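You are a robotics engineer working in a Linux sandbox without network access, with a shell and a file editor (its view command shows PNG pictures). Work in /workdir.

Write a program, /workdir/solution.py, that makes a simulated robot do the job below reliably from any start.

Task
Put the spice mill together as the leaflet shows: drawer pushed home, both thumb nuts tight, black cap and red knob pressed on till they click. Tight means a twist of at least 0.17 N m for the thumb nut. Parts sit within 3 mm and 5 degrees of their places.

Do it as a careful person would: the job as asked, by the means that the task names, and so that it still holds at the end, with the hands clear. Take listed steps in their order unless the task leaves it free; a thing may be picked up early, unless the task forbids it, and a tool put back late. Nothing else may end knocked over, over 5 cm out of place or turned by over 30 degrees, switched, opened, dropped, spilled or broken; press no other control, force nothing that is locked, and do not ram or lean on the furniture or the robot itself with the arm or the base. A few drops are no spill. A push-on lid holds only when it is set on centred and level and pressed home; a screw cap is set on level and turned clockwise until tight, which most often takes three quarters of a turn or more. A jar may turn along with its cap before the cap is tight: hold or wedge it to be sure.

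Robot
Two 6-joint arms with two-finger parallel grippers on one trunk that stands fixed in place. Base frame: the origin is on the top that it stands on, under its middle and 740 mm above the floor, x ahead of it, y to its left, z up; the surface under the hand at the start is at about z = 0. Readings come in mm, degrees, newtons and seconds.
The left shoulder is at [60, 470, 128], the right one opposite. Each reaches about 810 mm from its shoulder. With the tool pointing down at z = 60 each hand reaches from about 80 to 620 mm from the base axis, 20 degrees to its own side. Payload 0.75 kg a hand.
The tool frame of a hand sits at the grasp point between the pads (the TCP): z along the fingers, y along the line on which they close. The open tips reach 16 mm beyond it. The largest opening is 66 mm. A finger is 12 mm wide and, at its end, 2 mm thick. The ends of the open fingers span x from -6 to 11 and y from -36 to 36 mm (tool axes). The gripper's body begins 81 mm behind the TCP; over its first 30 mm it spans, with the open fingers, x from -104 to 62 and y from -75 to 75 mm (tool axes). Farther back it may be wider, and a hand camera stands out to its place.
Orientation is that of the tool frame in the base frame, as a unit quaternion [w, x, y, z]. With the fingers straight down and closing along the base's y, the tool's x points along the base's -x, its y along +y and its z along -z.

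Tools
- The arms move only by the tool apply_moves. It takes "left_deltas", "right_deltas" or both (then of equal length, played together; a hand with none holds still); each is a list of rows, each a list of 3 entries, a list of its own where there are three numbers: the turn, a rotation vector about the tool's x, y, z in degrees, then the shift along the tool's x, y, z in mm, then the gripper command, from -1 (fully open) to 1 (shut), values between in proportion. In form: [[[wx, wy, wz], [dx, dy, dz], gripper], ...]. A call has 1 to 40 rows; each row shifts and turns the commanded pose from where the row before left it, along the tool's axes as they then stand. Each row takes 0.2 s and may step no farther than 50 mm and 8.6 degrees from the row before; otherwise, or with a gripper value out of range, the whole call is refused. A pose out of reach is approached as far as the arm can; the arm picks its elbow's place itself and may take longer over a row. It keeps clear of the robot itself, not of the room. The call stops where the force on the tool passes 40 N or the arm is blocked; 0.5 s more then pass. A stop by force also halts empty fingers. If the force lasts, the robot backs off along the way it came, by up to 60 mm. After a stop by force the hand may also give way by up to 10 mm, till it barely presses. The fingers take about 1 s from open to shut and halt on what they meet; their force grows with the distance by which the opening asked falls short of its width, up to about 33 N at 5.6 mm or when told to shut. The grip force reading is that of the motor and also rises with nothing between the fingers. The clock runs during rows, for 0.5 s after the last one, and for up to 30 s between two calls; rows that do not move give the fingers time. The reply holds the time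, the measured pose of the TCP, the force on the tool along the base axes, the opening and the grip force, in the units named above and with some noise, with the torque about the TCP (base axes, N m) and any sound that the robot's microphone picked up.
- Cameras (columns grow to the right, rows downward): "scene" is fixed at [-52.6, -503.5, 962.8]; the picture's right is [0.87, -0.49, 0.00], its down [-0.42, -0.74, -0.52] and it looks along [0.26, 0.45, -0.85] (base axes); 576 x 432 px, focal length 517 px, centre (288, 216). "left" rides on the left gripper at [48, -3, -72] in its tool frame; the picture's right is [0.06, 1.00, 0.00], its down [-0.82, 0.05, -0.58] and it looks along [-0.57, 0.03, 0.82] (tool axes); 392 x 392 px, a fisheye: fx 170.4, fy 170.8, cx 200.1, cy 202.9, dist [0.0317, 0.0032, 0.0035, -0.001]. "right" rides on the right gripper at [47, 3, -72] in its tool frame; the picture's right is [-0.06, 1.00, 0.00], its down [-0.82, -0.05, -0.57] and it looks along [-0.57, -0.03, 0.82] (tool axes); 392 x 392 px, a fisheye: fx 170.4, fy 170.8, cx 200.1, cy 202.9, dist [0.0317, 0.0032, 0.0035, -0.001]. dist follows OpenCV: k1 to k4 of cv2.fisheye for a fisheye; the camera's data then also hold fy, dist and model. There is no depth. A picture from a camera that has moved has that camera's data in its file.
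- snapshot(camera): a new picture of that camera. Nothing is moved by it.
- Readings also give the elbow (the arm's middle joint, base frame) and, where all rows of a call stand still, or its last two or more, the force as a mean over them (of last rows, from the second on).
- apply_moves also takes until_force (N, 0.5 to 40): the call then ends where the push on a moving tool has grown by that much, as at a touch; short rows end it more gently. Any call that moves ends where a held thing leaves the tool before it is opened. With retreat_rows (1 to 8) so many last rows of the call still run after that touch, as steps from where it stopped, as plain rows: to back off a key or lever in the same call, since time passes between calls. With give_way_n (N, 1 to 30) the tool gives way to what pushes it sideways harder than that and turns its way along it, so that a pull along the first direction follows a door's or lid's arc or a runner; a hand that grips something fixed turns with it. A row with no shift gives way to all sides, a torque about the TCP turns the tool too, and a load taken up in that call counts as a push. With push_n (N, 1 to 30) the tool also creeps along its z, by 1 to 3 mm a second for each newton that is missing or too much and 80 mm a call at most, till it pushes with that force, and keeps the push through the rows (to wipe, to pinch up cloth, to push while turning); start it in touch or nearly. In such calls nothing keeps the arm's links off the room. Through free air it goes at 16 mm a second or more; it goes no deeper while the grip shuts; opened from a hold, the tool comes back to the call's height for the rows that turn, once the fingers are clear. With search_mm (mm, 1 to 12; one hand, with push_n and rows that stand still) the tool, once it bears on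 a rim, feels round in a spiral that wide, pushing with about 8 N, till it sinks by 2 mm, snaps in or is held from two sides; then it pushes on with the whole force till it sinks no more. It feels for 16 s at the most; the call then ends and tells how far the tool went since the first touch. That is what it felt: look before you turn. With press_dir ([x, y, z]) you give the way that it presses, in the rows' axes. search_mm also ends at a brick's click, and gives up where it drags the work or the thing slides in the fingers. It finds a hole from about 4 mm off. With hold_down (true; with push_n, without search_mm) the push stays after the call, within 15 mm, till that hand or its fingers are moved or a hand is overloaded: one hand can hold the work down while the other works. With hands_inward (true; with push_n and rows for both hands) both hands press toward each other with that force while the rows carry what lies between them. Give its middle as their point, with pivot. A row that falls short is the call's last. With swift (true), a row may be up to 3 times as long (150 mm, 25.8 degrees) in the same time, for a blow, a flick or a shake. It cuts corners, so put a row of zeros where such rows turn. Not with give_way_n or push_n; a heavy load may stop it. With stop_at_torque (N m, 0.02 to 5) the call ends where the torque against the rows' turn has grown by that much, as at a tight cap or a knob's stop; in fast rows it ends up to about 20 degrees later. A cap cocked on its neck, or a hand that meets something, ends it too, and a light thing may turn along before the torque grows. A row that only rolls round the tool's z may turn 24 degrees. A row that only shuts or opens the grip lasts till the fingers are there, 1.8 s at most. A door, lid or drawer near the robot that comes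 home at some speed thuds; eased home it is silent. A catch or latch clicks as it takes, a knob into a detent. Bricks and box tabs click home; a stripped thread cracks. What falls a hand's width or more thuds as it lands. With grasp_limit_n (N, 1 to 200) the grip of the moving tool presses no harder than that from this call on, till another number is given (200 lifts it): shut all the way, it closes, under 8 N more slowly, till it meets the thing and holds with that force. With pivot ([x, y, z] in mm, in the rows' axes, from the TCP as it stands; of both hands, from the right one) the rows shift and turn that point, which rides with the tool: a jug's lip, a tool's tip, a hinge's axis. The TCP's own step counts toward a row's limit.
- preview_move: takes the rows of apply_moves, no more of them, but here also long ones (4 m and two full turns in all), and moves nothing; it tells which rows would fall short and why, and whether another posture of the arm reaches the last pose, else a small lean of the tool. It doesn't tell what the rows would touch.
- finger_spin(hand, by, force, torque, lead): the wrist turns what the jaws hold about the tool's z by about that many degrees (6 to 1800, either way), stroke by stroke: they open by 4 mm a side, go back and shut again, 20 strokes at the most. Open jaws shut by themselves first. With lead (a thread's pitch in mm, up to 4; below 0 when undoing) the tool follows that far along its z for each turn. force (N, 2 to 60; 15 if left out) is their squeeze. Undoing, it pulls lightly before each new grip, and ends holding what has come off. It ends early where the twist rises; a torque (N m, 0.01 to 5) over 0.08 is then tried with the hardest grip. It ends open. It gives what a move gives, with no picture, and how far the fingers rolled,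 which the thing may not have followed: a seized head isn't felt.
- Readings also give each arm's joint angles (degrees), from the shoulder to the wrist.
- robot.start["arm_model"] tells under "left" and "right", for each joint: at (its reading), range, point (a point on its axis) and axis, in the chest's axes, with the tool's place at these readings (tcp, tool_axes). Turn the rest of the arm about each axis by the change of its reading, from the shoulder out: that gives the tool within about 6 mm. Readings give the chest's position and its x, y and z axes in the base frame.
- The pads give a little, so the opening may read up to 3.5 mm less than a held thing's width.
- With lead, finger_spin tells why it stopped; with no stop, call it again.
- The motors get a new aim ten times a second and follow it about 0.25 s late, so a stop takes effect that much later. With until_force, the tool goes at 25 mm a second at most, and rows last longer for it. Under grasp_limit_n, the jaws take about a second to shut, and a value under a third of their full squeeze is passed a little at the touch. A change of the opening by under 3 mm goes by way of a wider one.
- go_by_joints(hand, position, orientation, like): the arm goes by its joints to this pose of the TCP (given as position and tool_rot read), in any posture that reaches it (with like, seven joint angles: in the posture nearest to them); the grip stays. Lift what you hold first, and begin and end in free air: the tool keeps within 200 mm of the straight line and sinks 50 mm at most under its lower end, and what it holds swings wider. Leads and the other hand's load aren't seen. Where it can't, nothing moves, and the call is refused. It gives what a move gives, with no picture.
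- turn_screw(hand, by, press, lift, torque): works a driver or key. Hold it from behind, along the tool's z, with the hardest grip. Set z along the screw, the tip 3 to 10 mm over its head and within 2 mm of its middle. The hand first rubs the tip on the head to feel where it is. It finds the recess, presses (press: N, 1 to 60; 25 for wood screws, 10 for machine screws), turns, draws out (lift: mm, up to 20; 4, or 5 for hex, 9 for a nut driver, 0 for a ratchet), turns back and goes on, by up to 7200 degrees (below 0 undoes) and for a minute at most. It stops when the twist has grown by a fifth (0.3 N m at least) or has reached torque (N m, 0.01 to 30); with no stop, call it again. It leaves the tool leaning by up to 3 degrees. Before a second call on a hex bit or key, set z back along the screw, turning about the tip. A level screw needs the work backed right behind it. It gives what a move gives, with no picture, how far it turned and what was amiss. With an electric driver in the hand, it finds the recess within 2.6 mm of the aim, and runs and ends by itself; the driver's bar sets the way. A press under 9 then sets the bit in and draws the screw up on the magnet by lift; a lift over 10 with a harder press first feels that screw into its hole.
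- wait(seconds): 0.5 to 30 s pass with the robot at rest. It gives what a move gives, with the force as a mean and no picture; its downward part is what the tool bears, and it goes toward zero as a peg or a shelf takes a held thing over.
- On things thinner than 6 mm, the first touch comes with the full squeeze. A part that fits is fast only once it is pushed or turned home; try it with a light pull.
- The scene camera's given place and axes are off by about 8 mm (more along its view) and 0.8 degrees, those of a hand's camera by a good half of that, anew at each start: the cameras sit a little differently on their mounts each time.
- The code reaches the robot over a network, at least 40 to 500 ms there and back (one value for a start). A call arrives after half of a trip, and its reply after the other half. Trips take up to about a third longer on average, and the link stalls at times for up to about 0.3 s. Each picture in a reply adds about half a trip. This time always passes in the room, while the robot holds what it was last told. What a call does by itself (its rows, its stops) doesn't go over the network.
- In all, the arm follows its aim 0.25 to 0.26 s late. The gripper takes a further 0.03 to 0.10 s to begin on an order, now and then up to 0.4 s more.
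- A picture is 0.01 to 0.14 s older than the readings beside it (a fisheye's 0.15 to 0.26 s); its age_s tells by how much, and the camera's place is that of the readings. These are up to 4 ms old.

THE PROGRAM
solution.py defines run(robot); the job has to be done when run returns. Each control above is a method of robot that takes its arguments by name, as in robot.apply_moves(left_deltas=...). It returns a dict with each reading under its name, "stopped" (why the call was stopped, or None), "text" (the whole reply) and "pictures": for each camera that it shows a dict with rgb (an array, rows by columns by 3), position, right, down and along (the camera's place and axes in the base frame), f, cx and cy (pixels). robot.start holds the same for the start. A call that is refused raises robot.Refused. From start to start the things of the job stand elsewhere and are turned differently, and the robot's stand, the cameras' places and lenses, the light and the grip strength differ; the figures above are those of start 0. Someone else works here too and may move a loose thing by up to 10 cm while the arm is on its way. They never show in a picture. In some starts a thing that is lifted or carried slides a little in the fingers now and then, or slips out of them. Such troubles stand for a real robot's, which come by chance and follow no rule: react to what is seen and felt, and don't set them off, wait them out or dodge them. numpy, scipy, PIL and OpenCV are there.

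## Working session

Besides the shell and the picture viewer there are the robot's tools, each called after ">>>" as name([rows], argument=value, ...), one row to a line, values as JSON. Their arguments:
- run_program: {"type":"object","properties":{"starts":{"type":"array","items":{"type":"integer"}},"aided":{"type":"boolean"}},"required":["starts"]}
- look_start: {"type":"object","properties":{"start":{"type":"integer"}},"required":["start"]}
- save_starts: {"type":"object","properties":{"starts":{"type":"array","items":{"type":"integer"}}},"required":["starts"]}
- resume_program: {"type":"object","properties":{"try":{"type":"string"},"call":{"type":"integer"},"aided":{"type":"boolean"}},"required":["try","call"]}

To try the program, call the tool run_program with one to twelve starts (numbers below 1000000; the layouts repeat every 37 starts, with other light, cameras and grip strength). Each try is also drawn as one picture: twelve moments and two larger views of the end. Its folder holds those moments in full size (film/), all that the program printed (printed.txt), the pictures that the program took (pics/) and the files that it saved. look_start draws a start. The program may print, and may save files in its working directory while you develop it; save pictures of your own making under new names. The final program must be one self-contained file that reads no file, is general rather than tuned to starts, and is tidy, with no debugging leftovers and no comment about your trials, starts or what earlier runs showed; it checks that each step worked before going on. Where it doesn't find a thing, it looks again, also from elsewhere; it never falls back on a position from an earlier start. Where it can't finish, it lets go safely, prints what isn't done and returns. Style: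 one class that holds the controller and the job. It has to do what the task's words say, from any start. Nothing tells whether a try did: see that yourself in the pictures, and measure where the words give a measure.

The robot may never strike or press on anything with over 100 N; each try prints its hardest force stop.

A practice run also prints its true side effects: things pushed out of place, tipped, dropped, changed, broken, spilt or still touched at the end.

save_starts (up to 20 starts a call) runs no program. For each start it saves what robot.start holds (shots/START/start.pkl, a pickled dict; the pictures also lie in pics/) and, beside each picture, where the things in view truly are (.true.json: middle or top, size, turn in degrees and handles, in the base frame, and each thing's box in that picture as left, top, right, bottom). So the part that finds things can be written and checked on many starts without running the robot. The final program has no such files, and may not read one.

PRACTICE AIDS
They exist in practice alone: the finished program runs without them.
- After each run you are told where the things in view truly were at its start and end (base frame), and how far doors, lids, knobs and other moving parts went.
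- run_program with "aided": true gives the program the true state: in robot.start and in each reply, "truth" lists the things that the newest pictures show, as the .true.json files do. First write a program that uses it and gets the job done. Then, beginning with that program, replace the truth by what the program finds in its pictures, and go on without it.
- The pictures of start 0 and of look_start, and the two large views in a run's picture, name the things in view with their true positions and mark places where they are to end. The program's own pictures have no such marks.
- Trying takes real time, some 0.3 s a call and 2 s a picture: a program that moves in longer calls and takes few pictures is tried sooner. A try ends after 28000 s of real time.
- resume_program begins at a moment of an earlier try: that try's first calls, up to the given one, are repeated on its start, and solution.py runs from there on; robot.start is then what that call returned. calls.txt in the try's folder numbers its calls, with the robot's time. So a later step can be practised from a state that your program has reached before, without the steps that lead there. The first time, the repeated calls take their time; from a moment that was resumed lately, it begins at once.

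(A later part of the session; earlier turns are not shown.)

```bash
cd /workdir && cat src/h_survey.py src/i_find.py
```

```text
    # ------------------------------------------------------------ surveying the table

    def tones(self, views, points, sharpness=10):
        """Lightness, redness and yellowness at points of the table, against its own grey."""
        total, weights = 0.0, 1e-9
        for view in views:
            inside = apply(inv(view.camera), points).astype(np.float32)
            pixels = project(view.lens, inside)
            weight = sample(view.free, pixels) * (200 / norm(inside, axis=-1)) ** sharpness
            total = total + sample(view.rgb, pixels) / view.arm.grey * weight[..., None]
            weights = weights + weight
        r, g, b = np.moveaxis(total / weights[..., None], -1, 0) + 0.03
        tone = np.stack([(r + g + b) / 3, (r - g) / (r + g), (g - b) / (g + b)], -1)
        return np.where(weights[..., None] > 1e-6, tone, (1, 0, 0))

    @staticmethod
    def table_grey(views):
        colours = []
        for view in views:
            inside = apply(inv(view.camera), GROUND[::3, ::3].reshape(-1, 3))
            pixels = project(view.lens, inside)
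            near = (sample(view.free, pixels) > 0.9) & (norm(inside, axis=1) < 380)
            colours.append(sample(view.rgb, pixels[near]))
        colours = np.vstack(colours)
        plain = np.ptp(colours, axis=1) < 0.3 * colours.max(1) - 0.02
        return np.median(colours[plain], axis=0)

    @staticmethod
    def best_rectangle(mask, form, yaws):
        """Where the shape's footprint best covers a mask of the ground grid."""
        span = np.arange(-60, 61) * GROUND_STEP
        window = np.stack(np.meshgrid(span, span, [form.middle[2]], indexing='ij'), -1)[:, :, 0]
        found = []
        for yaw in yaws:
            gap = np.maximum(*np.moveaxis(np.abs(window @ rot(Z * yaw))[..., :2]
                                          - (form.high - form.low)[:2] / 2, -1, 0))
            kernel = (gap < 0) / (gap < 0).sum() - ((gap > 0) & (gap < 25)) / (gap < 25).sum() * 2
            score = cv2.filter2D(mask.astype(np.float32), -1, kernel, borderType=cv2.BORDER_CONSTANT)
            at = np.unravel_index(score.argmax(), score.shape)
            found.append((score[at], pose(GROUND[at], rot(Z * yaw)) @ shift(*-form.middle[:2])))
        return max(found, key=lambda entry: entry[0])

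    def covers(self, camera, but=()):
        """The tall things that may hide others, in a camera's frame."""
        things = [self.fixtures.get('mill')] + [part for part in self.parts if part.seated]
        return [(thing.form, inv(camera) @ thing.place) for thing in things
                if thing is not None and not any(thing is other for other in but)]

    def support(self, views, form, places, blur, covered=False):
        """How well the pictures' edges bear out each of a stack of like places."""
        total, count = 0.0, 12.0
        for view in views:
            covers = self.covers(view.camera) if covered else ()
            score, seen = outline_scores(view, form, inv(view.camera) @ places, blur, covers)
            total, count = total + score, count + 0.5 * (seen + seen.max())
        return total / count

    def home_in(self, views, form, place, spread, blur, tries=500):
        """Random search round a place, narrowing; spread is for shifts and turns."""
        for scale in (1.0, 0.55, 0.3):
            steps = self.random.normal(size=(tries, 6)) * spread * scale
            steps[0] = 0
            middle, turns = apply(place, form.middle), rot(steps[:, 3:])
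            places = pose(middle + steps[:, :3] - turns @ middle, turns) @ place
            scores = self.support(views, form, places, round(max(0.7, blur * scale), 1))
            place = places[scores.argmax()]
        return place, scores.max()

    @staticmethod
    def nearest_views(views, point, count):
        """The views that show a point best."""
        def worth(view):
            inside = apply(inv(view.camera), point + 25 * np.vstack([np.eye(3), -np.eye(3)]))
            return np.mean(sample(view.free, project(view.lens, inside)) / norm(inside, axis=1))
        return [view for view in sorted(views, key=worth, reverse=True)[:count] if worth(view) > 0]

    def sight(self, view, thing, slack):
        """Measures where a fixture lies in one view, for the calibration."""
        view.sightings.pop(thing.name, None)
        place, form = thing.place, thing.form
        if len(visible_edges(view, form, inv(view.camera) @ place)[0]) < 50:
            return
        if slack > 3:
            place, _ = self.home_in([view], form, place, slack * np.array([1, 1, .6, .12, .12, .2]),
                                    1.5 + slack / 6, 900)
        place = inv(view.camera) @ place
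        found = fit_edges([(view, form, self.covers(view.camera, [thing]))],
                          lambda x: [nudge(place, x, form.middle)], (8, 8, 8, 3, 3, 3))
        if found.score > 0.22 and found.counts[0] >= 50:
            view.sightings[thing.name] = (nudge(place, found.x, form.middle), found.information)

    def calibrate(self):
        """Fits the arms' joint offsets and seats, and the fixtures' places, to all sightings."""
        names = list(self.fixtures)
        starts = [self.fixtures[name].place for name in names]
        seen = [(view, names.index(name), *sighting)
                for view in self.views for name, sighting in view.sightings.items()]
        middles = np.array([self.fixtures[names[k]].form.middle for _, k, _, _ in seen])[:, None]
        measured = np.array([place for _, _, place, _ in seen])
        weights = []
        for (view, _, _, information), middle in zip(seen, apply(measured, middles)[:, 0]):
            lever = middle - apply(inv(view.arm.mount), -WRIST_TO_TCP * Z)
            play = np.vstack([np.radians(np.cross(np.eye(3), lever)).T, np.eye(3)]) * 0.4
            spread = 2 * np.linalg.inv(information) + play @ play.T + np.diag([.3] * 3 + [.01] * 3)
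            weights.append(np.linalg.cholesky(np.linalg.inv(spread)).T)
        sigma = np.r_[np.tile((1, 1, 1, 2.2, 2.2, 2.2, 3, 3, 2, 0.3, 0.3), 2),
                      np.tile((200, 200, 50), len(names))]

        def misfit(x):
            for arm, values in zip(self.arms, x[:22].reshape(2, 11)):
                arm.offsets = values[:6]
                arm.base = shift(*values[6:9]) @ turn((*values[9:], 0), arm.shoulder)
            for name, start, (dx, dy, yaw) in zip(names, starts, x[22:].reshape(-1, 3)):
                self.fixtures[name].place = nudge(start, (dx, dy, 0, 0, 0, yaw))
            for arm in self.arms:
                views = [view for view in self.views if view.arm is arm]
                for view, tool in zip(views, self.tool_at(arm, np.array([v.q for v in views]))):
                    view.camera = tool @ arm.mount
            model = (inv(np.array([view.camera for view, *_ in seen]))
                     @ np.array([self.fixtures[names[k]].place for _, k, _, _ in seen]))
            errors = np.c_[(apply(model, middles) - apply(measured, middles))[:, 0],
                           rotvec(model @ inv(measured))]
            errors = (np.array(weights) @ errors[..., None])[..., 0]
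            errors *= (1 + (errors ** 2).sum(1, keepdims=True) / 10) ** -0.4
            return np.r_[errors.ravel(), x / sigma]

        guess = np.zeros(len(sigma))
        guess[:22] = np.concatenate([
            np.r_[arm.offsets, apply(arm.base, arm.shoulder) - arm.shoulder, rotvec(arm.base)[:2]]
            for arm in self.arms])
        errors = misfit(least_squares(misfit, guess, x_scale=sigma, max_nfev=25, ftol=1e-4).x)
        return np.sqrt((errors[:6 * len(seen)].reshape(-1, 6) ** 2).sum(1))

    def find_fixtures(self):
        """Finds the boards, the mill and the leaflet in the survey, and calibrates on them."""
        light, red, yellow = np.moveaxis(self.tones(self.views, GROUND + 12 * Z), -1, 0)
        wood = (yellow > 0.1) & (light > 0.7)
        self.fixtures = {}
        for name, form, side in (('works board', WORKS_BOARD, 1), ('crank board', CRANK_BOARD, -1)):
            _, place = self.best_rectangle(wood & (GROUND[..., 1] * side > 40), form,
                                           range(-135, -44, 3))
            self.add_fixture(name, form, place, 12)
        self.calibrate()
        dark = (light < 0.7) & (np.abs(GROUND[..., 1]) < 280)
        _, place = self.best_rectangle(dark, MILL, range(0, 180, 10))
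        centre = apply(place, MILL.middle * (1, 1, 0))
        self.add_fixture('mill', MILL, self.best_stance(
            MILL, [pose(centre, rot(Z * yaw)) @ shift(*-MILL.middle[:2]) for yaw in range(0, 360, 8)],
            28), 8)
        self.calibrate()
        stances = [pose((x, y, 0), rot(Z * yaw) @ rot(-X * LEAFLET_LEAN))
                   for x in (400, 460, 520) for y in range(-90, 211, 60) for yaw in (-93, -90, -87, -84)]
        self.add_fixture('leaflet', LEAFLET, self.best_stance(LEAFLET, stances, 30), 0)
        for view in self.views:
            for thing in self.fixtures.values():
                self.sight(view, thing, 4)
        return self.calibrate()

    def add_fixture(self, name, form, place, slack):
        self.fixtures[name] = thing = Record(name=name, form=form, place=place)
        for view in self.nearest_views(self.views, apply(place, form.middle), 7 * (slack > 0)):
            self.sight(view, thing, slack)

    def scan(self, views, form, places, reach, step, blur=2.0):
        """Slides each of these places about on the table; gives scores and places, best first."""
        span = np.arange(-reach, reach + 0.1, step)
        slides = pose(np.stack(np.meshgrid(span, span, [0]), -1).reshape(-1, 3))
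        slides = slides[np.argsort(norm(slides[:, :3, 3], axis=1))]
        found = []
        for place in places:
            scores = self.support(views, form, slides @ place, blur)
            found.append((scores.max(), slides[scores.argmax()] @ place))
        return sorted(found, key=lambda entry: -entry[0])

    def best_stance(self, form, places, reach):
        """The best of these upright places of a fixture."""
        middle = np.mean([apply(place, form.middle * (1, 1, 0)) for place in places], axis=0)
        views = self.nearest_views(self.views, middle, 5)
        found = [self.home_in(views, form, place, np.array([3, 3, 0, 0, 0, 3]), 2.0, 200)
                 for _, place in self.scan(views, form, places, reach, 4)[:5]]
        return max(found, key=lambda entry: entry[1])[0]

    def look_around(self, arm, height):
        self.take_turn(arm)
        self.set_opening(arm, 66)
        views = []
        for x, y, yaw, lean in SURVEY:
            self.stand(arm, x, y, height + 10 * (x < 350), yaw, lean)
            views.append(self.look(arm))
        return views

    def survey(self):
        for arm in self.arms:
            self.stand(arm, *PARK)
        for arm in self.arms:
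            first = prepare(self.robot.start['pictures'][arm.name])
            first.width = self.robot.start[arm.name + '_width']
            self.set_opening(arm, 20)
            second = prepare(self.robot.snapshot(camera=arm.name)['pictures'][arm.name])
            second.width = arm.width
            arm.mount, _ = find_mount([first, second], arm.mount)
            self.views += self.look_around(arm, 200)
            arm.grey = self.table_grey(self.views[-len(SURVEY):])
        self.find_fixtures()

    # ------------------------------------------------------------ finding the parts

    def floor_at(self, points):
        """The height of the table, a board or the mill's plate under the points."""
        floor = np.zeros(np.shape(points)[:-1])
        for name in ('works board', 'crank board', 'mill'):
            thing = self.fixtures[name]
            slab = thing.form.solids[0]
            flat = apply(inv(thing.place), np.multiply(points, (1, 1, 0)) + Z * 5)
            floor = np.where(depth_in(slab, flat) > 0, slab.high[2], floor)
        return floor

    def in_leaflet(self, points):
        inside = apply(inv(self.fixtures['leaflet'].place), points)
        return (inside[..., 1] > -10) & (np.abs(inside[..., 0]) < LEAFLET.high[0] + 10)

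    def spots(self, views):
        """Points over the table round which the pictures' edges run in many directions."""
        points = GROUND + (self.floor_at(GROUND) + 12)[..., None] * Z
        mill = inv(self.fixtures['mill'].place)
        total, weights = 0.0, 1e-9
        for view in views:
            strength = view.tensor[..., 2] / (view.tensor[..., 2] + 4.0) * view.free
            busy = cv2.GaussianBlur(strength, (0, 0), 3.5) - norm(edge_field(view, 3.5), axis=2)
            inside = apply(inv(view.camera), points).astype(np.float32)
            pixels, distance = project(view.lens, inside), norm(inside, axis=-1)
            weight = sample(view.free, pixels) * (200 / distance) ** 6 * (distance < 420)
            weight[weight > 0] *= ~hidden_by(MILL_BULK, apply(mill, points[weight > 0]),
                                             (mill @ view.camera)[:3, 3])
            total, weights = total + sample(busy, pixels) * weight, weights + weight
        busy = cv2.GaussianBlur(total / weights, (0, 0), 1.2)
        busy[self.in_leaflet(points)] = 0
        for foot, radius in [((0, 0), 70)] + [(arm.shoulder[:2], 115) for arm in self.arms]:
            busy[norm(points[..., :2] - foot, axis=-1) < radius] = 0
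        peaks = (busy == cv2.dilate(busy, np.ones((7, 7)))) & (busy > 0.25)
        bonus = np.minimum(0.6 * busy[peaks] - 0.33, 0)
        return sorted(zip(points[peaks], bonus), key=lambda spot: -spot[1])

    def resting(self, form, point, rotation):
        """The shape with this rotation, set down with its middle over the point."""
        place = pose(point, rotation) @ shift(*-form.middle)
        return shift(z=self.floor_at(point) - apply(place, form.points)[:, 2].min()) @ place

    def stances(self, part, point, tilts):
        """The ways in which a part may stand or lie round a point."""
        step, period = 12 if part.form.reach > 45 else 18, part.period or 1
        return [self.resting(part.form, point, rot(Z * yaw) @ rot(Y * tilt) @ rot(Z * roll))
                for tilt in tilts for roll in range(0, period if tilt % 180 else 1, 90)
                for yaw in range(0, 360 if tilt % 180 else period, step)]

    def merit(self, views, part, score, place):
        """A fit's score, less what its colour and its whereabouts speak against it."""
        points = apply(place, part.form.points)
        height = (points[:, 2] - self.floor_at(points)).min()
        tone = np.median(self.tones(views, apply(place, part.form.core), 4), axis=0)
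        slack = norm(views[-1].camera[:3, 3] - points[0]) / 30 + 9 * (part.holder is not None)
        return (score - 0.015 * min(off_colour(part, tone), 25)
                - 0.3 * self.in_leaflet(points).any() - 0.008 * max(abs(height) - slack, 0))

    def polish(self, views, part, place):
        """Fits a rough place of a part to pictures, each of which may be a little off."""
        form, count = part.form, len(views)
        place, _ = self.home_in(views, form, place, np.array([2, 2, 2, 8, 8, 6]), 1.6, 300)
        backs = [inv(view.camera) for view in views]

        def layout(x):
            slips = [(0, 0)] + list(x[6:].reshape(-1, 2))
            return [shift(*slip) @ back @ nudge(place, x[:6], form.middle)
                    for slip, back in zip(slips, backs)]

        items = [(view, form, self.covers(view.camera)) for view in views]
        x = fit_edges(items, layout, (4, 4, 2, 8, 8, 8) + (2, 2) * (count - 1),
                      (2.5, 2, 1.5, 1.2)).x
        score = np.mean([evidence(view, form, seen, covers)
                         for (view, _, covers), seen in zip(items, layout(x))])
        place = nudge(place, x[:6], form.middle)
        return self.merit(views, part, score, place), place

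    def is_taken(self, point, part):
        """Whether another part is known to lie at this point."""
        for other in self.parts:
            if other is not part and other.place is not None:
                inside = apply(inv(other.place), point)
                if np.all((inside > other.form.low - 6) & (inside < other.form.high + 6)):
                    return True
        return False

    def search(self, part, views, spots, tilts):
        """Places near the spots that look like the part, the best first."""
        form, rough = part.form, []
        patch = np.stack(np.meshgrid(*[np.arange(-12, 13, 4)] * 2, [0]), -1).reshape(-1, 3)
        for spot, bonus in spots:
            near = self.nearest_views(views, spot, 3)
            if (near and not self.is_taken(spot, part)
                    and off_colour(part, self.tones(near, spot + patch, 4)).min() < 4):
                found = self.scan(near[:2], form, self.stances(part, spot, tilts),
                                  *((40, 4) if form.reach > 40 else (15, 3)))
                rough += [(self.merit(near, part, score, place) + bonus, bonus, place, near)
                          for score, place in found[:2]]
        rough.sort(key=lambda lead: -lead[0])
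        leads = []
        for _, bonus, place, near in rough[:10]:
            merit, place = self.polish(near, part, place)
            if not self.is_taken(apply(place, form.middle), part):
                leads.append((merit + bonus, place))
        leads.sort(key=lambda lead: -lead[0])
        middles = [apply(place, form.middle) for _, place in leads]
        return [place for k, (merit, place) in enumerate(leads) if merit > -0.05
                and all(norm(middles[k] - other) > 25 for other in middles[:k])]

    def peer(self, point, distance, besides=None):
        """A view of a point from a hand that hovers over it; besides is a view to differ from."""
        tools = np.array([pose(point, hand_rotation(yaw, lean)) @ shift(z=-distance - more)
                          for more in (0, 35, 80) for lean in (0, 25) for yaw in range(0, 360, 30)])
        mill, options = inv(self.fixtures['mill'].place), []
        for arm in self.free_arms():
            costs = self.posture_costs(arm, tools, tools @ shift(z=-15), 66, room=15)
            for tool, cost in zip(tools, costs):
                eye = (tool @ arm.mount)[:3, 3]
                if np.isfinite(cost) and not hidden_by(MILL_BULK, apply(mill, [point]),
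                                                       apply(mill, eye))[0]:
                    cost += norm(eye - point) / 40 + norm(self.joints_for(arm, tool) - arm.q) / 150
                    if besides is not None:
                        cost += 9 * (arm is not besides.arm) - norm(eye - besides.camera[:3, 3]) / 35
                    options.append((cost, arm, tool))
        if not options:
            raise Trouble('no hand can look there')
        _, arm, tool = min(options, key=lambda option: option[0])
        self.take_turn(arm)
        self.set_opening(arm, 66)
        self.travel(arm, tool)
        return self.look(arm)

    def recognise(self, part, views, lead, reach):
        """How the part lies near a lead, judged from close views; with the merit."""
        form, point = part.form, apply(lead, part.form.middle)
        best = self.polish(views, part, lead)
        for tilt in range(0, 181, 30):
            if tilt == 0 or best[0] < 0.2 or not part.period:
                found = self.scan(views, form, self.stances(part, point, [tilt]), reach, 3)
                best = max([best] + [self.polish(views, part, place) for _, place in found[:2]],
                           key=lambda entry: entry[0])
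        merit, place = best
        if (form is SPACER or form is BRIDGE) and tilt_of(place) > 90:
            place = place @ turn(180 * X, form.middle)
        return merit, place

    def confirm(self, part, lead):
        """Looks at a lead from two sides; if the part is there, notes how it lies."""
        part.place, form = lead, part.form
        above = apply(lead, form.points)[:, 2].max() - apply(lead, form.middle)[2]
        views = [self.peer(apply(lead, form.middle), above + 58)]
        merit, place = self.recognise(part, views, lead, 18)
        self.note('first', merit, part, place)
        if merit > 0.06:
            views.append(self.peer(apply(place, form.middle), above + 30, views[0]))
            merit, place = self.recognise(part, views, place, 6)
            self.note('second', merit, part, place)
        found = (merit > (0.1 if form is SPINDLE else 0.17)
                 and not self.is_taken(apply(place, form.middle), part))
        part.place, part.lost = place if found else None, not found
        return found

    def leads_in(self, views, part, tilts=(0, 90, 180)):
        return self.search(part, views, self.spots(views), tilts)

    def locate(self, part, leads):
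        """Finds the part: at one of the leads, else round about, else anywhere on the table."""
        if any(self.confirm(part, lead) for lead in leads[:3]):
            return
        if leads:
            point = apply(leads[0], part.form.middle) * (1, 1, 0)
            views = [self.peer(point, 170)]
            views.append(self.peer(point, 170, views[0]))
            if any(self.confirm(part, lead) for lead in self.leads_in(views, part)[:2]):
                return
        height = 200 + 30 * self.part(SPINDLE).seated
        views = [view for arm in self.free_arms() for view in self.look_around(arm, height)]
        if not any(self.confirm(part, lead) for lead in self.leads_in(views, part)[:4]):
            raise Trouble('the %s is nowhere to be seen' % part.name)

    def look_for(self, part):
        """Finds a part that has been let go or moved, beginning where it was last."""
        leads = []
        if part.place is not None:
            leads = [self.resting(part.form, apply(part.place, part.form.middle), part.place[:3, :3])]
        self.locate(part, leads)

    def find_parts(self):
        """Picks the parts out of the survey, the large ones first, and looks at each closely."""
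        spots, leads = self.spots(self.views), []
        for part in sorted(self.parts, key=lambda part: (part.holder is None, -part.form.reach)):
            if part.holder is None:
                found = self.search(part, self.views, spots, (0,) if part.period else (0, 80))
            else:
                found = [self.fixtures['works board'].place @ part.holder]
            part.place = found[0] if found else None
            leads.append((part, found))
        leads.sort(key=lambda entry: -entry[1][0][1, 3] if entry[1] else np.inf)
        for part, found in leads:
            self.locate(part, found)

    def find_mill(self):
        """Finds the mill again after it has been moved."""
        mill = self.fixtures['mill']
        arm = max(self.free_arms(), key=lambda arm: arm.side * mill.place[1, 3])
        views = self.nearest_views(self.look_around(arm, 240), apply(mill.place, 40 * Z), 4)
        start = self.level(mill.place)
        start[2, 3] = 0
        places = [start @ turn(Z * yaw) for yaw in range(-32, 33, 8)]
        found = [self.home_in(views, MILL, place, np.array([3, 3, 0, 0, 0, 3]), 2.0, 200)
                 for _, place in self.scan(views, MILL, places, 115, 5)[:4]]
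        self.move_mill(max(found, key=lambda entry: entry[1])[0])
        self.fit_mill(self.peer(apply(mill.place, 130 * Z), 90), 8)
        self.mill_lost = False
```

```bash
cd /workdir && cat src/j_plan.py src/k_pick.py src/l_fit.py
```

```text
    # ------------------------------------------------------------ choosing a grasp

    def posture_costs(self, arm, tools, backs, width, but=(), room=0.2):
        """How awkward and how tight each pose of the tool is, with the way back from it."""
        costs, rows, joints = np.full(len(tools), np.inf), [], []
        for row in np.flatnonzero(tools[:, 2, 2] < -0.6):
            near = self.joints_for(arm, tools[row], 3.0)
            far = None if near is None else self.joints_for(arm, backs[row], 3.0)
            if far is not None and np.abs(far - near).max() < 60:
                rows.append(row)
                joints.append([near, (2 * near + far) / 3, far])
        if rows:
            q = np.array(joints)
            gaps = self.clearance(arm, q.reshape(-1, 6), width, but).reshape(-1, 3).min(1)
            awkward = (np.maximum(q[..., 2] - 135, 0) / 12 + np.maximum(q[..., 4] - 108, 0) / 8
                       + np.maximum(25 - q[..., 4], 0) / 8 + np.maximum(48 - q[..., 2], 0) / 10
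                       + np.maximum(np.abs(q[..., 5]) - 140, 0) / 20) ** 2
            tight = 0.5 * np.maximum(3.5 - gaps, 0) ** 2 + 0.05 * np.maximum(12 - gaps, 0)
            costs[rows] = np.where(gaps > room, awkward.max(1) + tight, np.inf)
        return costs + (np.degrees(np.arccos(np.clip(-tools[:, 2, 2], -1, 1))) / 25) ** 2

    def grasps(self, part, place, leans):
        """Poses of the tool in the part's frame, raised where the tips would touch the floor."""
        yaws = range(part.grip_yaw, part.grip_yaw + 360, part.grip_step)
        tools = np.array([place @ pose(part.grip, hand_rotation(yaw, lean)) @ shift(-PAD_X, 0, -PAD_Z)
                          for lean in leans for yaw in yaws])
        half = opening_for(part) / 2
        tips = apply(tools, [(x, y, TIP) for x in (-1.1, 8.5)
                             for y in (-half - 6, -half, half, half + 6)])
        tools[:, 2, 3] += np.clip(2 - (tips[..., 2] - self.floor_at(tips)).min(1), 0, 5.5).round()
        return inv(place) @ tools

    def pick_costs(self, arm, part, place, grasps):
        tools = place @ grasps
        kept, part.place = part.place, place
        costs = self.posture_costs(arm, tools, tools @ shift(z=-APPROACH), opening_for(part))
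        part.place = kept
        return costs + (tools[:, 2, 1] / 0.25) ** 2

    def put_costs(self, arm, part, goals, entries, grasps):
        """For each goal of the part and each grasp; entries are where the part comes from."""
        tools, backs = ((np.array(a)[:, None] @ grasps).reshape(-1, 4, 4) for a in (goals, entries))
        _, first, index = np.unique(np.round(tools.reshape(-1, 16) + 0.00123, 2), axis=0,
                                    return_index=True, return_inverse=True)
        costs = self.posture_costs(arm, tools[first], backs[first], part.width + 7, [part])
        return costs[index].reshape(len(goals), -1)

    def seat_goals(self, part):
        """The ways that the part may sit on the mill, and where each one is entered."""
        mill = self.fixtures['mill'].place
        if part.form is DRAWER:
            return ([mill @ part.seat @ shift(y=-DRAWER_LEFT_OUT)],
                    [mill @ part.seat @ shift(0, -DRAWER_ENTRY, 6)])
        goals = [mill @ part.seat @ turn(Z * yaw) for yaw in range(0, 360, part.period or 15)]
        return goals, [goal @ shift(z=part.stops[0] + 12) for goal in goals]

    def best_move(self, part, goals, entries, later=None):
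        """The cheapest arm, grasp and goal for taking the part to one of the goals;
        for goals on the table, later is what each one costs afterwards."""
        best, leans = Record(cost=np.inf), STEEP_LEANS if tilt_of(part.place) > 35 else LEANS
        grasps = self.grasps(part, part.place, leans)
        if later is not None:
            grasps = np.vstack([grasps, self.grasps(part, goals[0], leans)])
        for arm in self.arms:
            picks = self.pick_costs(arm, part, part.place, grasps)
            rows = np.flatnonzero(picks < picks.min() + 12)
            if len(rows):
                costs = self.put_costs(arm, part, goals, entries, grasps[rows]) + picks[rows]
                if later is not None:
                    costs = costs + later[:, None]
                goal, grasp = np.unravel_index(costs.argmin(), costs.shape)
                if costs.min() < best.cost:
                    best = Record(cost=costs.min(), arm=arm, grasp=grasps[rows[grasp]],
                                  goal=goals[goal], final=False)
        return best

    def free_places(self, part, rotations, most):
        """Places on the table or the crank board where the part, so turned, has room."""
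        form, mill = part.form, self.fixtures['mill'].place
        spots = GROUND[30:135:11, 70:305:11].reshape(-1, 3)
        spots = spots[(self.floor_at(spots) < 11) & ~self.in_leaflet(spots + 30 * X)]
        if part.form is not DRAWER and not self.part(DRAWER).seated:
            spots = spots[norm(spots - apply(mill, -150 * Y), axis=1) > 70 + form.reach]
        things = [thing for thing in list(self.fixtures.values()) + self.parts
                  if thing is not part and thing.place is not None]
        taken = cKDTree(np.vstack([apply(thing.place, thing.form.points) for thing in things])[:, :2])
        outline = np.stack(np.meshgrid(*np.linspace(form.low, form.high, 5).T), -1).reshape(-1, 3)
        floors = self.floor_at(spots)[:, None] * Z
        places = np.vstack([pose(spots + floors) @ self.resting(form, 0 * Z, rotation)
                            for rotation in rotations])
        room = taken.query(apply(places, outline)[..., :2], distance_upper_bound=30)[0].min(1)
        worth = np.minimum(room, 30) + self.random.uniform(0, 12, len(room))
        return [places[k] for k in np.argsort(-worth) if room[k] > 12][:most]

    def relay_move(self, part):
        """The best move to a free place from which the part can be taken to its seat."""
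        period = part.period or 30
        places = self.free_places(part, [rot(Z * yaw) for yaw in range(0, period, 30)],
                                  200 if period == 360 else 25)
        if not places:
            return Record(cost=np.inf)
        later, grasps = np.full(len(places), np.inf), self.grasps(part, places[0], LEANS)
        for arm in self.arms:
            seats = self.put_costs(arm, part, *self.seat_goals(part), grasps).min(0)
            rows = np.argsort(seats)[:min(40, np.isfinite(seats).sum())]
            if len(rows):
                later = np.minimum(later, [
                    (self.pick_costs(arm, part, place, grasps[rows]) + seats[rows]).min()
                    for place in places])
        rows = np.argsort(later)[:100 if period == 360 else 12]
        goals = [places[row] @ turn(Z * yaw) for row in rows for yaw in range(0, 360, period)]
        move = self.best_move(part, goals, shift(z=40) @ np.array(goals),
                              2 * np.repeat(later[rows], 360 // period))
        move.cost = move.cost / 2 + 3
        return move

    def aside_move(self, arm, part, grasp):
        """The best move to a free place with this grasp, leaving the part as upright as can be."""
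        rotations = [hand_rotation(yaw, lean) @ grasp[:3, :3].T
                     for yaw in range(0, 360, 30) for lean in range(-50, 51, 5)]
        least = min(tilt_of(rotation) for rotation in rotations)
        goals = self.free_places(part, [r for r in rotations if tilt_of(r) < least + 6], 400)
        if not goals:
            return Record(cost=np.inf)
        costs = self.put_costs(arm, part, goals, shift(z=40) @ np.array(goals), grasp[None])[:, 0]
        costs = costs + [tilt_of(goal) / 4 for goal in goals]
        return Record(cost=costs.min(), arm=arm, grasp=grasp, goal=goals[costs.argmin()], final=False)

    def tumble_move(self, part):
        """A move that turns a part which lies on its head by about a quarter turn."""
        lean = tilt_of(part.place) - 42
        grasps, moves = self.grasps(part, part.place, (lean, -lean)), [Record(cost=np.inf)]
        for arm in self.arms:
            picks = self.pick_costs(arm, part, part.place, grasps)
            for row in np.argsort(picks)[:min(3, np.isfinite(picks).sum())]:
                moves.append(self.aside_move(arm, part, grasps[row]))
                moves[-1].cost += picks[row]
        return min(moves, key=lambda move: move.cost)

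    def plan(self, part):
        """The part's next move: to its seat, or to a place from which that goes better."""
        move = self.best_move(part, *self.seat_goals(part))
        if np.isfinite(move.cost):
            move.goal, move.final = inv(self.fixtures['mill'].place) @ move.goal, True
        if move.cost > 4.5 and part.form is not SPINDLE:
            move = min(move, self.relay_move(part), key=lambda move: move.cost)
        if np.isinf(move.cost) and tilt_of(part.place) > 60:
            move = self.tumble_move(part)
        if np.isinf(move.cost):
            raise Trouble('no hand gets a hold of the %s' % part.name)
        self.note('plan', (move.cost, move.arm.name, move.final, np.degrees(np.arcsin(-move.grasp[2, 0]))))
        return move

    def share_out_nuts(self):
        """Gives each thumb nut the stud that it gets to best."""
        nuts = [part for part in self.parts if part.form is NUT]
        costs = []
        for _ in range(2):
            nuts[0].seat, nuts[1].seat = nuts[1].seat, nuts[0].seat
            costs.append(sum(min(self.best_move(nut, *self.seat_goals(nut)).cost, 8) for nut in nuts))
        if costs[0] < costs[1]:
            nuts[0].seat, nuts[1].seat = nuts[1].seat, nuts[0].seat

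    # ------------------------------------------------------------ measuring close up

    def level(self, place):
        """The place with its tilt taken out."""
        return pose(place[:3, 3], rot(swing(place[:3, 2], Z)) @ place[:3, :3])

    def refit(self, part, views, spread, tilt):
        """Fits a part that lies on the table to pictures; says how well it fits."""
        form, place = part.form, part.place
        if spread > 2:
            sigma = np.array([spread, spread, 1.5, tilt, tilt, 4 * (part.period > 0)])
            place, _ = self.home_in(views, form, place, sigma, 1.0 + spread / 3)
        backs = [inv(view.camera) for view in views]
        start = np.r_[apply(place, form.middle) - apply(part.place, form.middle),
                      rotvec(place @ inv(part.place))]
        found = fit_edges([(view, form, self.covers(view.camera)) for view in views],
                          lambda x: [back @ nudge(part.place, x, form.middle) for back in backs],
                          (3 * spread, 3 * spread, 1.5, tilt, tilt, 10), (3, 2, 1.5, 1.2, 1.2), start)
        part.place = nudge(part.place, found.x, form.middle)
        return found.score

    def fit_held(self, view, part, slack):
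        """Measures how the part lies in the fingers, and looks wider where it has slid."""
        back, held = inv(view.arm.mount), part.held
        seen = Record(**{**vars(view), 'camera': view.arm.mount})

        def fit(slack, place):
            sigma = np.array([slack, 0.5, slack, 1.0, 1.5 * slack, 1.5])
            if slack > 1:
                place, _ = self.home_in([seen], part.form, place, 0.7 * sigma, 2.5)
            start = np.r_[apply(place, part.grip) - apply(held, part.grip), rotvec(place @ inv(held))]
            found = fit_edges([(view, part.form, ())], lambda x: [back @ nudge(held, x, part.grip)],
                              sigma, (3, 2, 1.5, 1.2, 1.2), start)
            return found.score, nudge(held, found.x, part.grip)

        score, part.held = fit(slack, held)
        if score < 0.7 * part.usual_fit:
            wide, place = max((fit(5, nudge(held, (0, 0, 0, 0, pitch, 0), part.grip))
                               for pitch in (0, -12, 12, -24, 24)), key=lambda entry: entry[0])
            self.note('wide', (score, wide, part.usual_fit))
            if wide > score + 0.06:
                score, part.held = wide, place
        return score

    def move_mill(self, place):
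        self.fixtures['mill'].place = place
        for part in self.parts:
            if part.seated:
                part.place = place @ part.sits

    def assembly(self, view, place):
        """The edges that a view shows of the mill at a place and of all that is on it."""
        things = [(MILL, pose())] + [(part.form, part.sits) for part in self.parts if part.seated]
        covers = [(form, inv(view.camera) @ place @ sits) for form, sits in things]
        held, points, tangents = view.arm.holding, [], []
        if held is not None:
            covers.append((held.form, inv(view.arm.mount) @ held.held))
        for k, (form, sits) in enumerate(things):
            found = visible_edges(view, form, covers[k][1], covers[:k] + covers[k + 1:])
            points.append(apply(sits, found[0]))
            tangents.append(found[1] @ sits[:3, :3].T)
        return wire(points, tangents, 100 * Z)

    def fit_mill(self, view, slack):
        """Measures where the mill lies as seen from this hand."""
        place, back = self.fixtures['mill'].place, inv(view.camera)

        def fit(form, guess, spread):
            start = np.r_[apply(guess, form.middle) - apply(place, form.middle),
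                          rotvec(guess @ inv(place))]
            found = fit_edges([(view, form, ())], lambda x: [back @ nudge(place, x, form.middle)],
                              spread * np.array([2, 2, 2, .5, .5, .7]), (4, 3, 2, 1.5, 1.2), start)
            return found.score, nudge(place, found.x, form.middle)

        edges = self.assembly(view, place)
        fits = [fit(edges, place, slack)]
        for spread in (3, 5, 8, 8, 12):
            if max(score for score, _ in fits) < 0.24 or spread <= slack:
                guess, _ = self.home_in([view], edges, place,
                                        spread * np.array([1, 1, .6, .15, .15, .25]), 1 + spread / 3)
                fits.append(fit(edges, guess, spread))
        score, guess = max(fits, key=lambda entry: entry[0])
        if norm(apply(guess, edges.middle) - apply(place, edges.middle)) > 2:
            score, guess = fit(self.assembly(view, guess), guess, max(slack, 5))
        if score < 0.17:
            self.mill_lost = True
            raise Trouble('the mill is not where it was')
        self.move_mill(guess)
        return score

    # ------------------------------------------------------------ picking up

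    def check_on(self, arm, part, spread):
        """Measures a part that the hand is closing in on."""
        before = part.place
        score = self.refit(part, [self.look(arm)], spread, 1.0 if tilt_of(before) < 6 else 3.0)
        part.usual_fit = score
        self.note('check', score, part)
        if score < (0.08 if part.form is SPINDLE else 0.12):
            part.place, part.lost = before, True
            raise Trouble('the %s is no longer there' % part.name)

    def pick(self, arm, part, grasp):
        self.take_turn(arm)
        self.set_opening(arm, opening_for(part))
        self.travel(arm, part.place @ grasp @ shift(z=-APPROACH))
        self.check_on(arm, part, 5)
        for _ in range(3):
            tool = part.place @ grasp
            self.reach(arm, tool @ shift(z=-18), tool[:3, 2], 1.2)
            self.check_on(arm, part, 3)
            if norm((inv(self.tool_at(arm)) @ part.place @ grasp)[:2, 3]) < 1.3:
                break
        self.close_in(arm, part.place @ grasp)
        self.check_on(arm, part, 2)
        held = inv(self.tool_at(arm)) @ part.place
        self.set_opening(arm, 0, grasp_limit_n=200)
        self.note('shut', arm.width, part)
        if abs(arm.width - part.width) > 4:
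            part.lost = True
            raise Trouble('the fingers missed the %s' % part.name)
        held[1, 3] -= apply(held, part.grip)[1]
        part.held, part.place, arm.holding = held, None, part
        self.lift(arm, 30 if part.holder is None else 45)
        score = self.fit_held(self.look(arm), part, 2.0)
        self.note('held', score, part)

    def release(self, arm, part):
        self.relax(arm)
        self.set_opening(arm, part.width + 9)
        part.place, arm.holding = self.tool_at(arm) @ part.held, None

    def set_down(self, arm, part, goal):
        self.travel(arm, shift(z=40) @ goal @ inv(part.held))
        self.fit_held(self.look(arm), part, 2.0)
        self.reach(arm, shift(z=14) @ goal @ inv(part.held), -Z, 2.0)
        self.go_on(arm, shift(z=-3) @ goal @ inv(part.held))
        self.release(arm, part)
        part.lost = True
        self.lift(arm, 40)

    def fetch(self, part):
        """Gets the part into a hand that can put it on the mill; gives that arm and the goal."""
        for _ in range(5):
            if not any(arm.holding is part for arm in self.arms):
                if part.lost:
                    self.look_for(part)
                part.move = self.plan(part)
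                self.pick(part.move.arm, part, part.move.grasp)
            if part.move.final:
                return part.move.arm, part.move.goal
            self.set_down(part.move.arm, part, part.move.goal)
        raise Trouble('the %s does not come to lie well' % part.name)

    # ------------------------------------------------------------ fitting parts on

    def measure(self, arm, part, goal, slack=2.0):
        """Looks where the held part is; gives its pose against a goal in the mill's frame."""
        view = self.look(arm)
        a = self.fit_held(view, part, slack / 2)
        b = self.fit_mill(view, slack)
        miss = inv(self.fixtures['mill'].place @ goal) @ self.tool_at(arm) @ part.held
        self.note('measure', (a, b, miss[:3, 3], rotvec(miss)), part)
        return miss

    def align(self, arm, part, goal, within, onward=-Z, point=0 * Z):
        """Brings a point of the held part in line with a goal in the mill's frame, by eye."""
        mill = self.fixtures['mill']
        for _ in range(3):
            self.reach(arm, mill.place @ goal @ inv(part.held), mill.place[:3, :3] @ onward, 1.2,
                       apply(part.held, point))
            miss = self.measure(arm, part, goal)
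            if norm(np.cross(apply(miss, point) - point, onward)) < within and norm(rotvec(miss)) < 1.8:
                return

    def press(self, arm, force, steps=(pose(),) * 2, **options):
        """Pushes straight down."""
        reply = self.send(arm, steps, push_n=force,
                          press_dir=(-self.tool_at(arm)[2, :3]).tolist(), **options)
        self.relax(arm)
        return reply

    def lower(self, arm, part, goal):
        mill, goal = self.fixtures['mill'], goal @ shift(z=part.rest)
        for _ in range(3):
            self.go_on(arm, mill.place @ goal @ shift(z=-3) @ inv(part.held),
                       until_force=min(7 + 1.5 * norm(arm.force), 38))
            if self.measure(arm, part, goal)[2, 3] < 3:
                return
            self.press(arm, 8, search_mm=3)
            if self.measure(arm, part, goal)[2, 3] < 3:
                return
        raise Trouble('the %s does not go down' % part.name)

    def bring(self, arm, part, goal):
        mill = self.fixtures['mill']
        self.travel(arm, mill.place @ goal @ shift(z=part.stops[0] + 14) @ inv(part.held))
        self.measure(arm, part, goal, 5)
        for stop in part.stops:
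            self.align(arm, part, goal @ shift(z=stop + 3), 0.6 if part.width < 30 else 0.9)

    def inspect(self, view, part, goal, reach=6):
        """Measures how a part sits near its goal on the mill; gives how far it stands out."""
        part.sits, part.seated = goal, True
        self.fit_mill(view, 3)
        mill, out = self.fixtures['mill'].place, -Y if part.form is DRAWER else Z
        back, item = inv(view.camera) @ mill, (view, part.form, self.covers(view.camera, [part]))
        found = max((fit_edges([item], lambda x: [back @ nudge(goal, x)],
                               np.r_[1 + 0.5 * reach * np.abs(out), 1.5, 1.5, 5], (2, 1.5, 1.2, 1.2),
                               np.r_[way * out, 0, 0, 0]) for way in range(0, reach + 1, 3)),
                    key=lambda fit: fit.score - 0.006 * min(abs(fit.x[:3] @ out), 6))
        part.sits = nudge(goal, found.x)
        self.move_mill(mill)
        self.note('inspect', (found.score, found.x), part)
        return (part.sits - part.seat)[:3, 3] @ out

    def leave(self, arm, part, goal):
        """Lets go of a part on the mill and looks at it from above."""
        self.release(arm, part)
        part.sits, part.seated = goal, True
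        self.lift(arm)
        return self.inspect(self.look(arm), part, goal)
```

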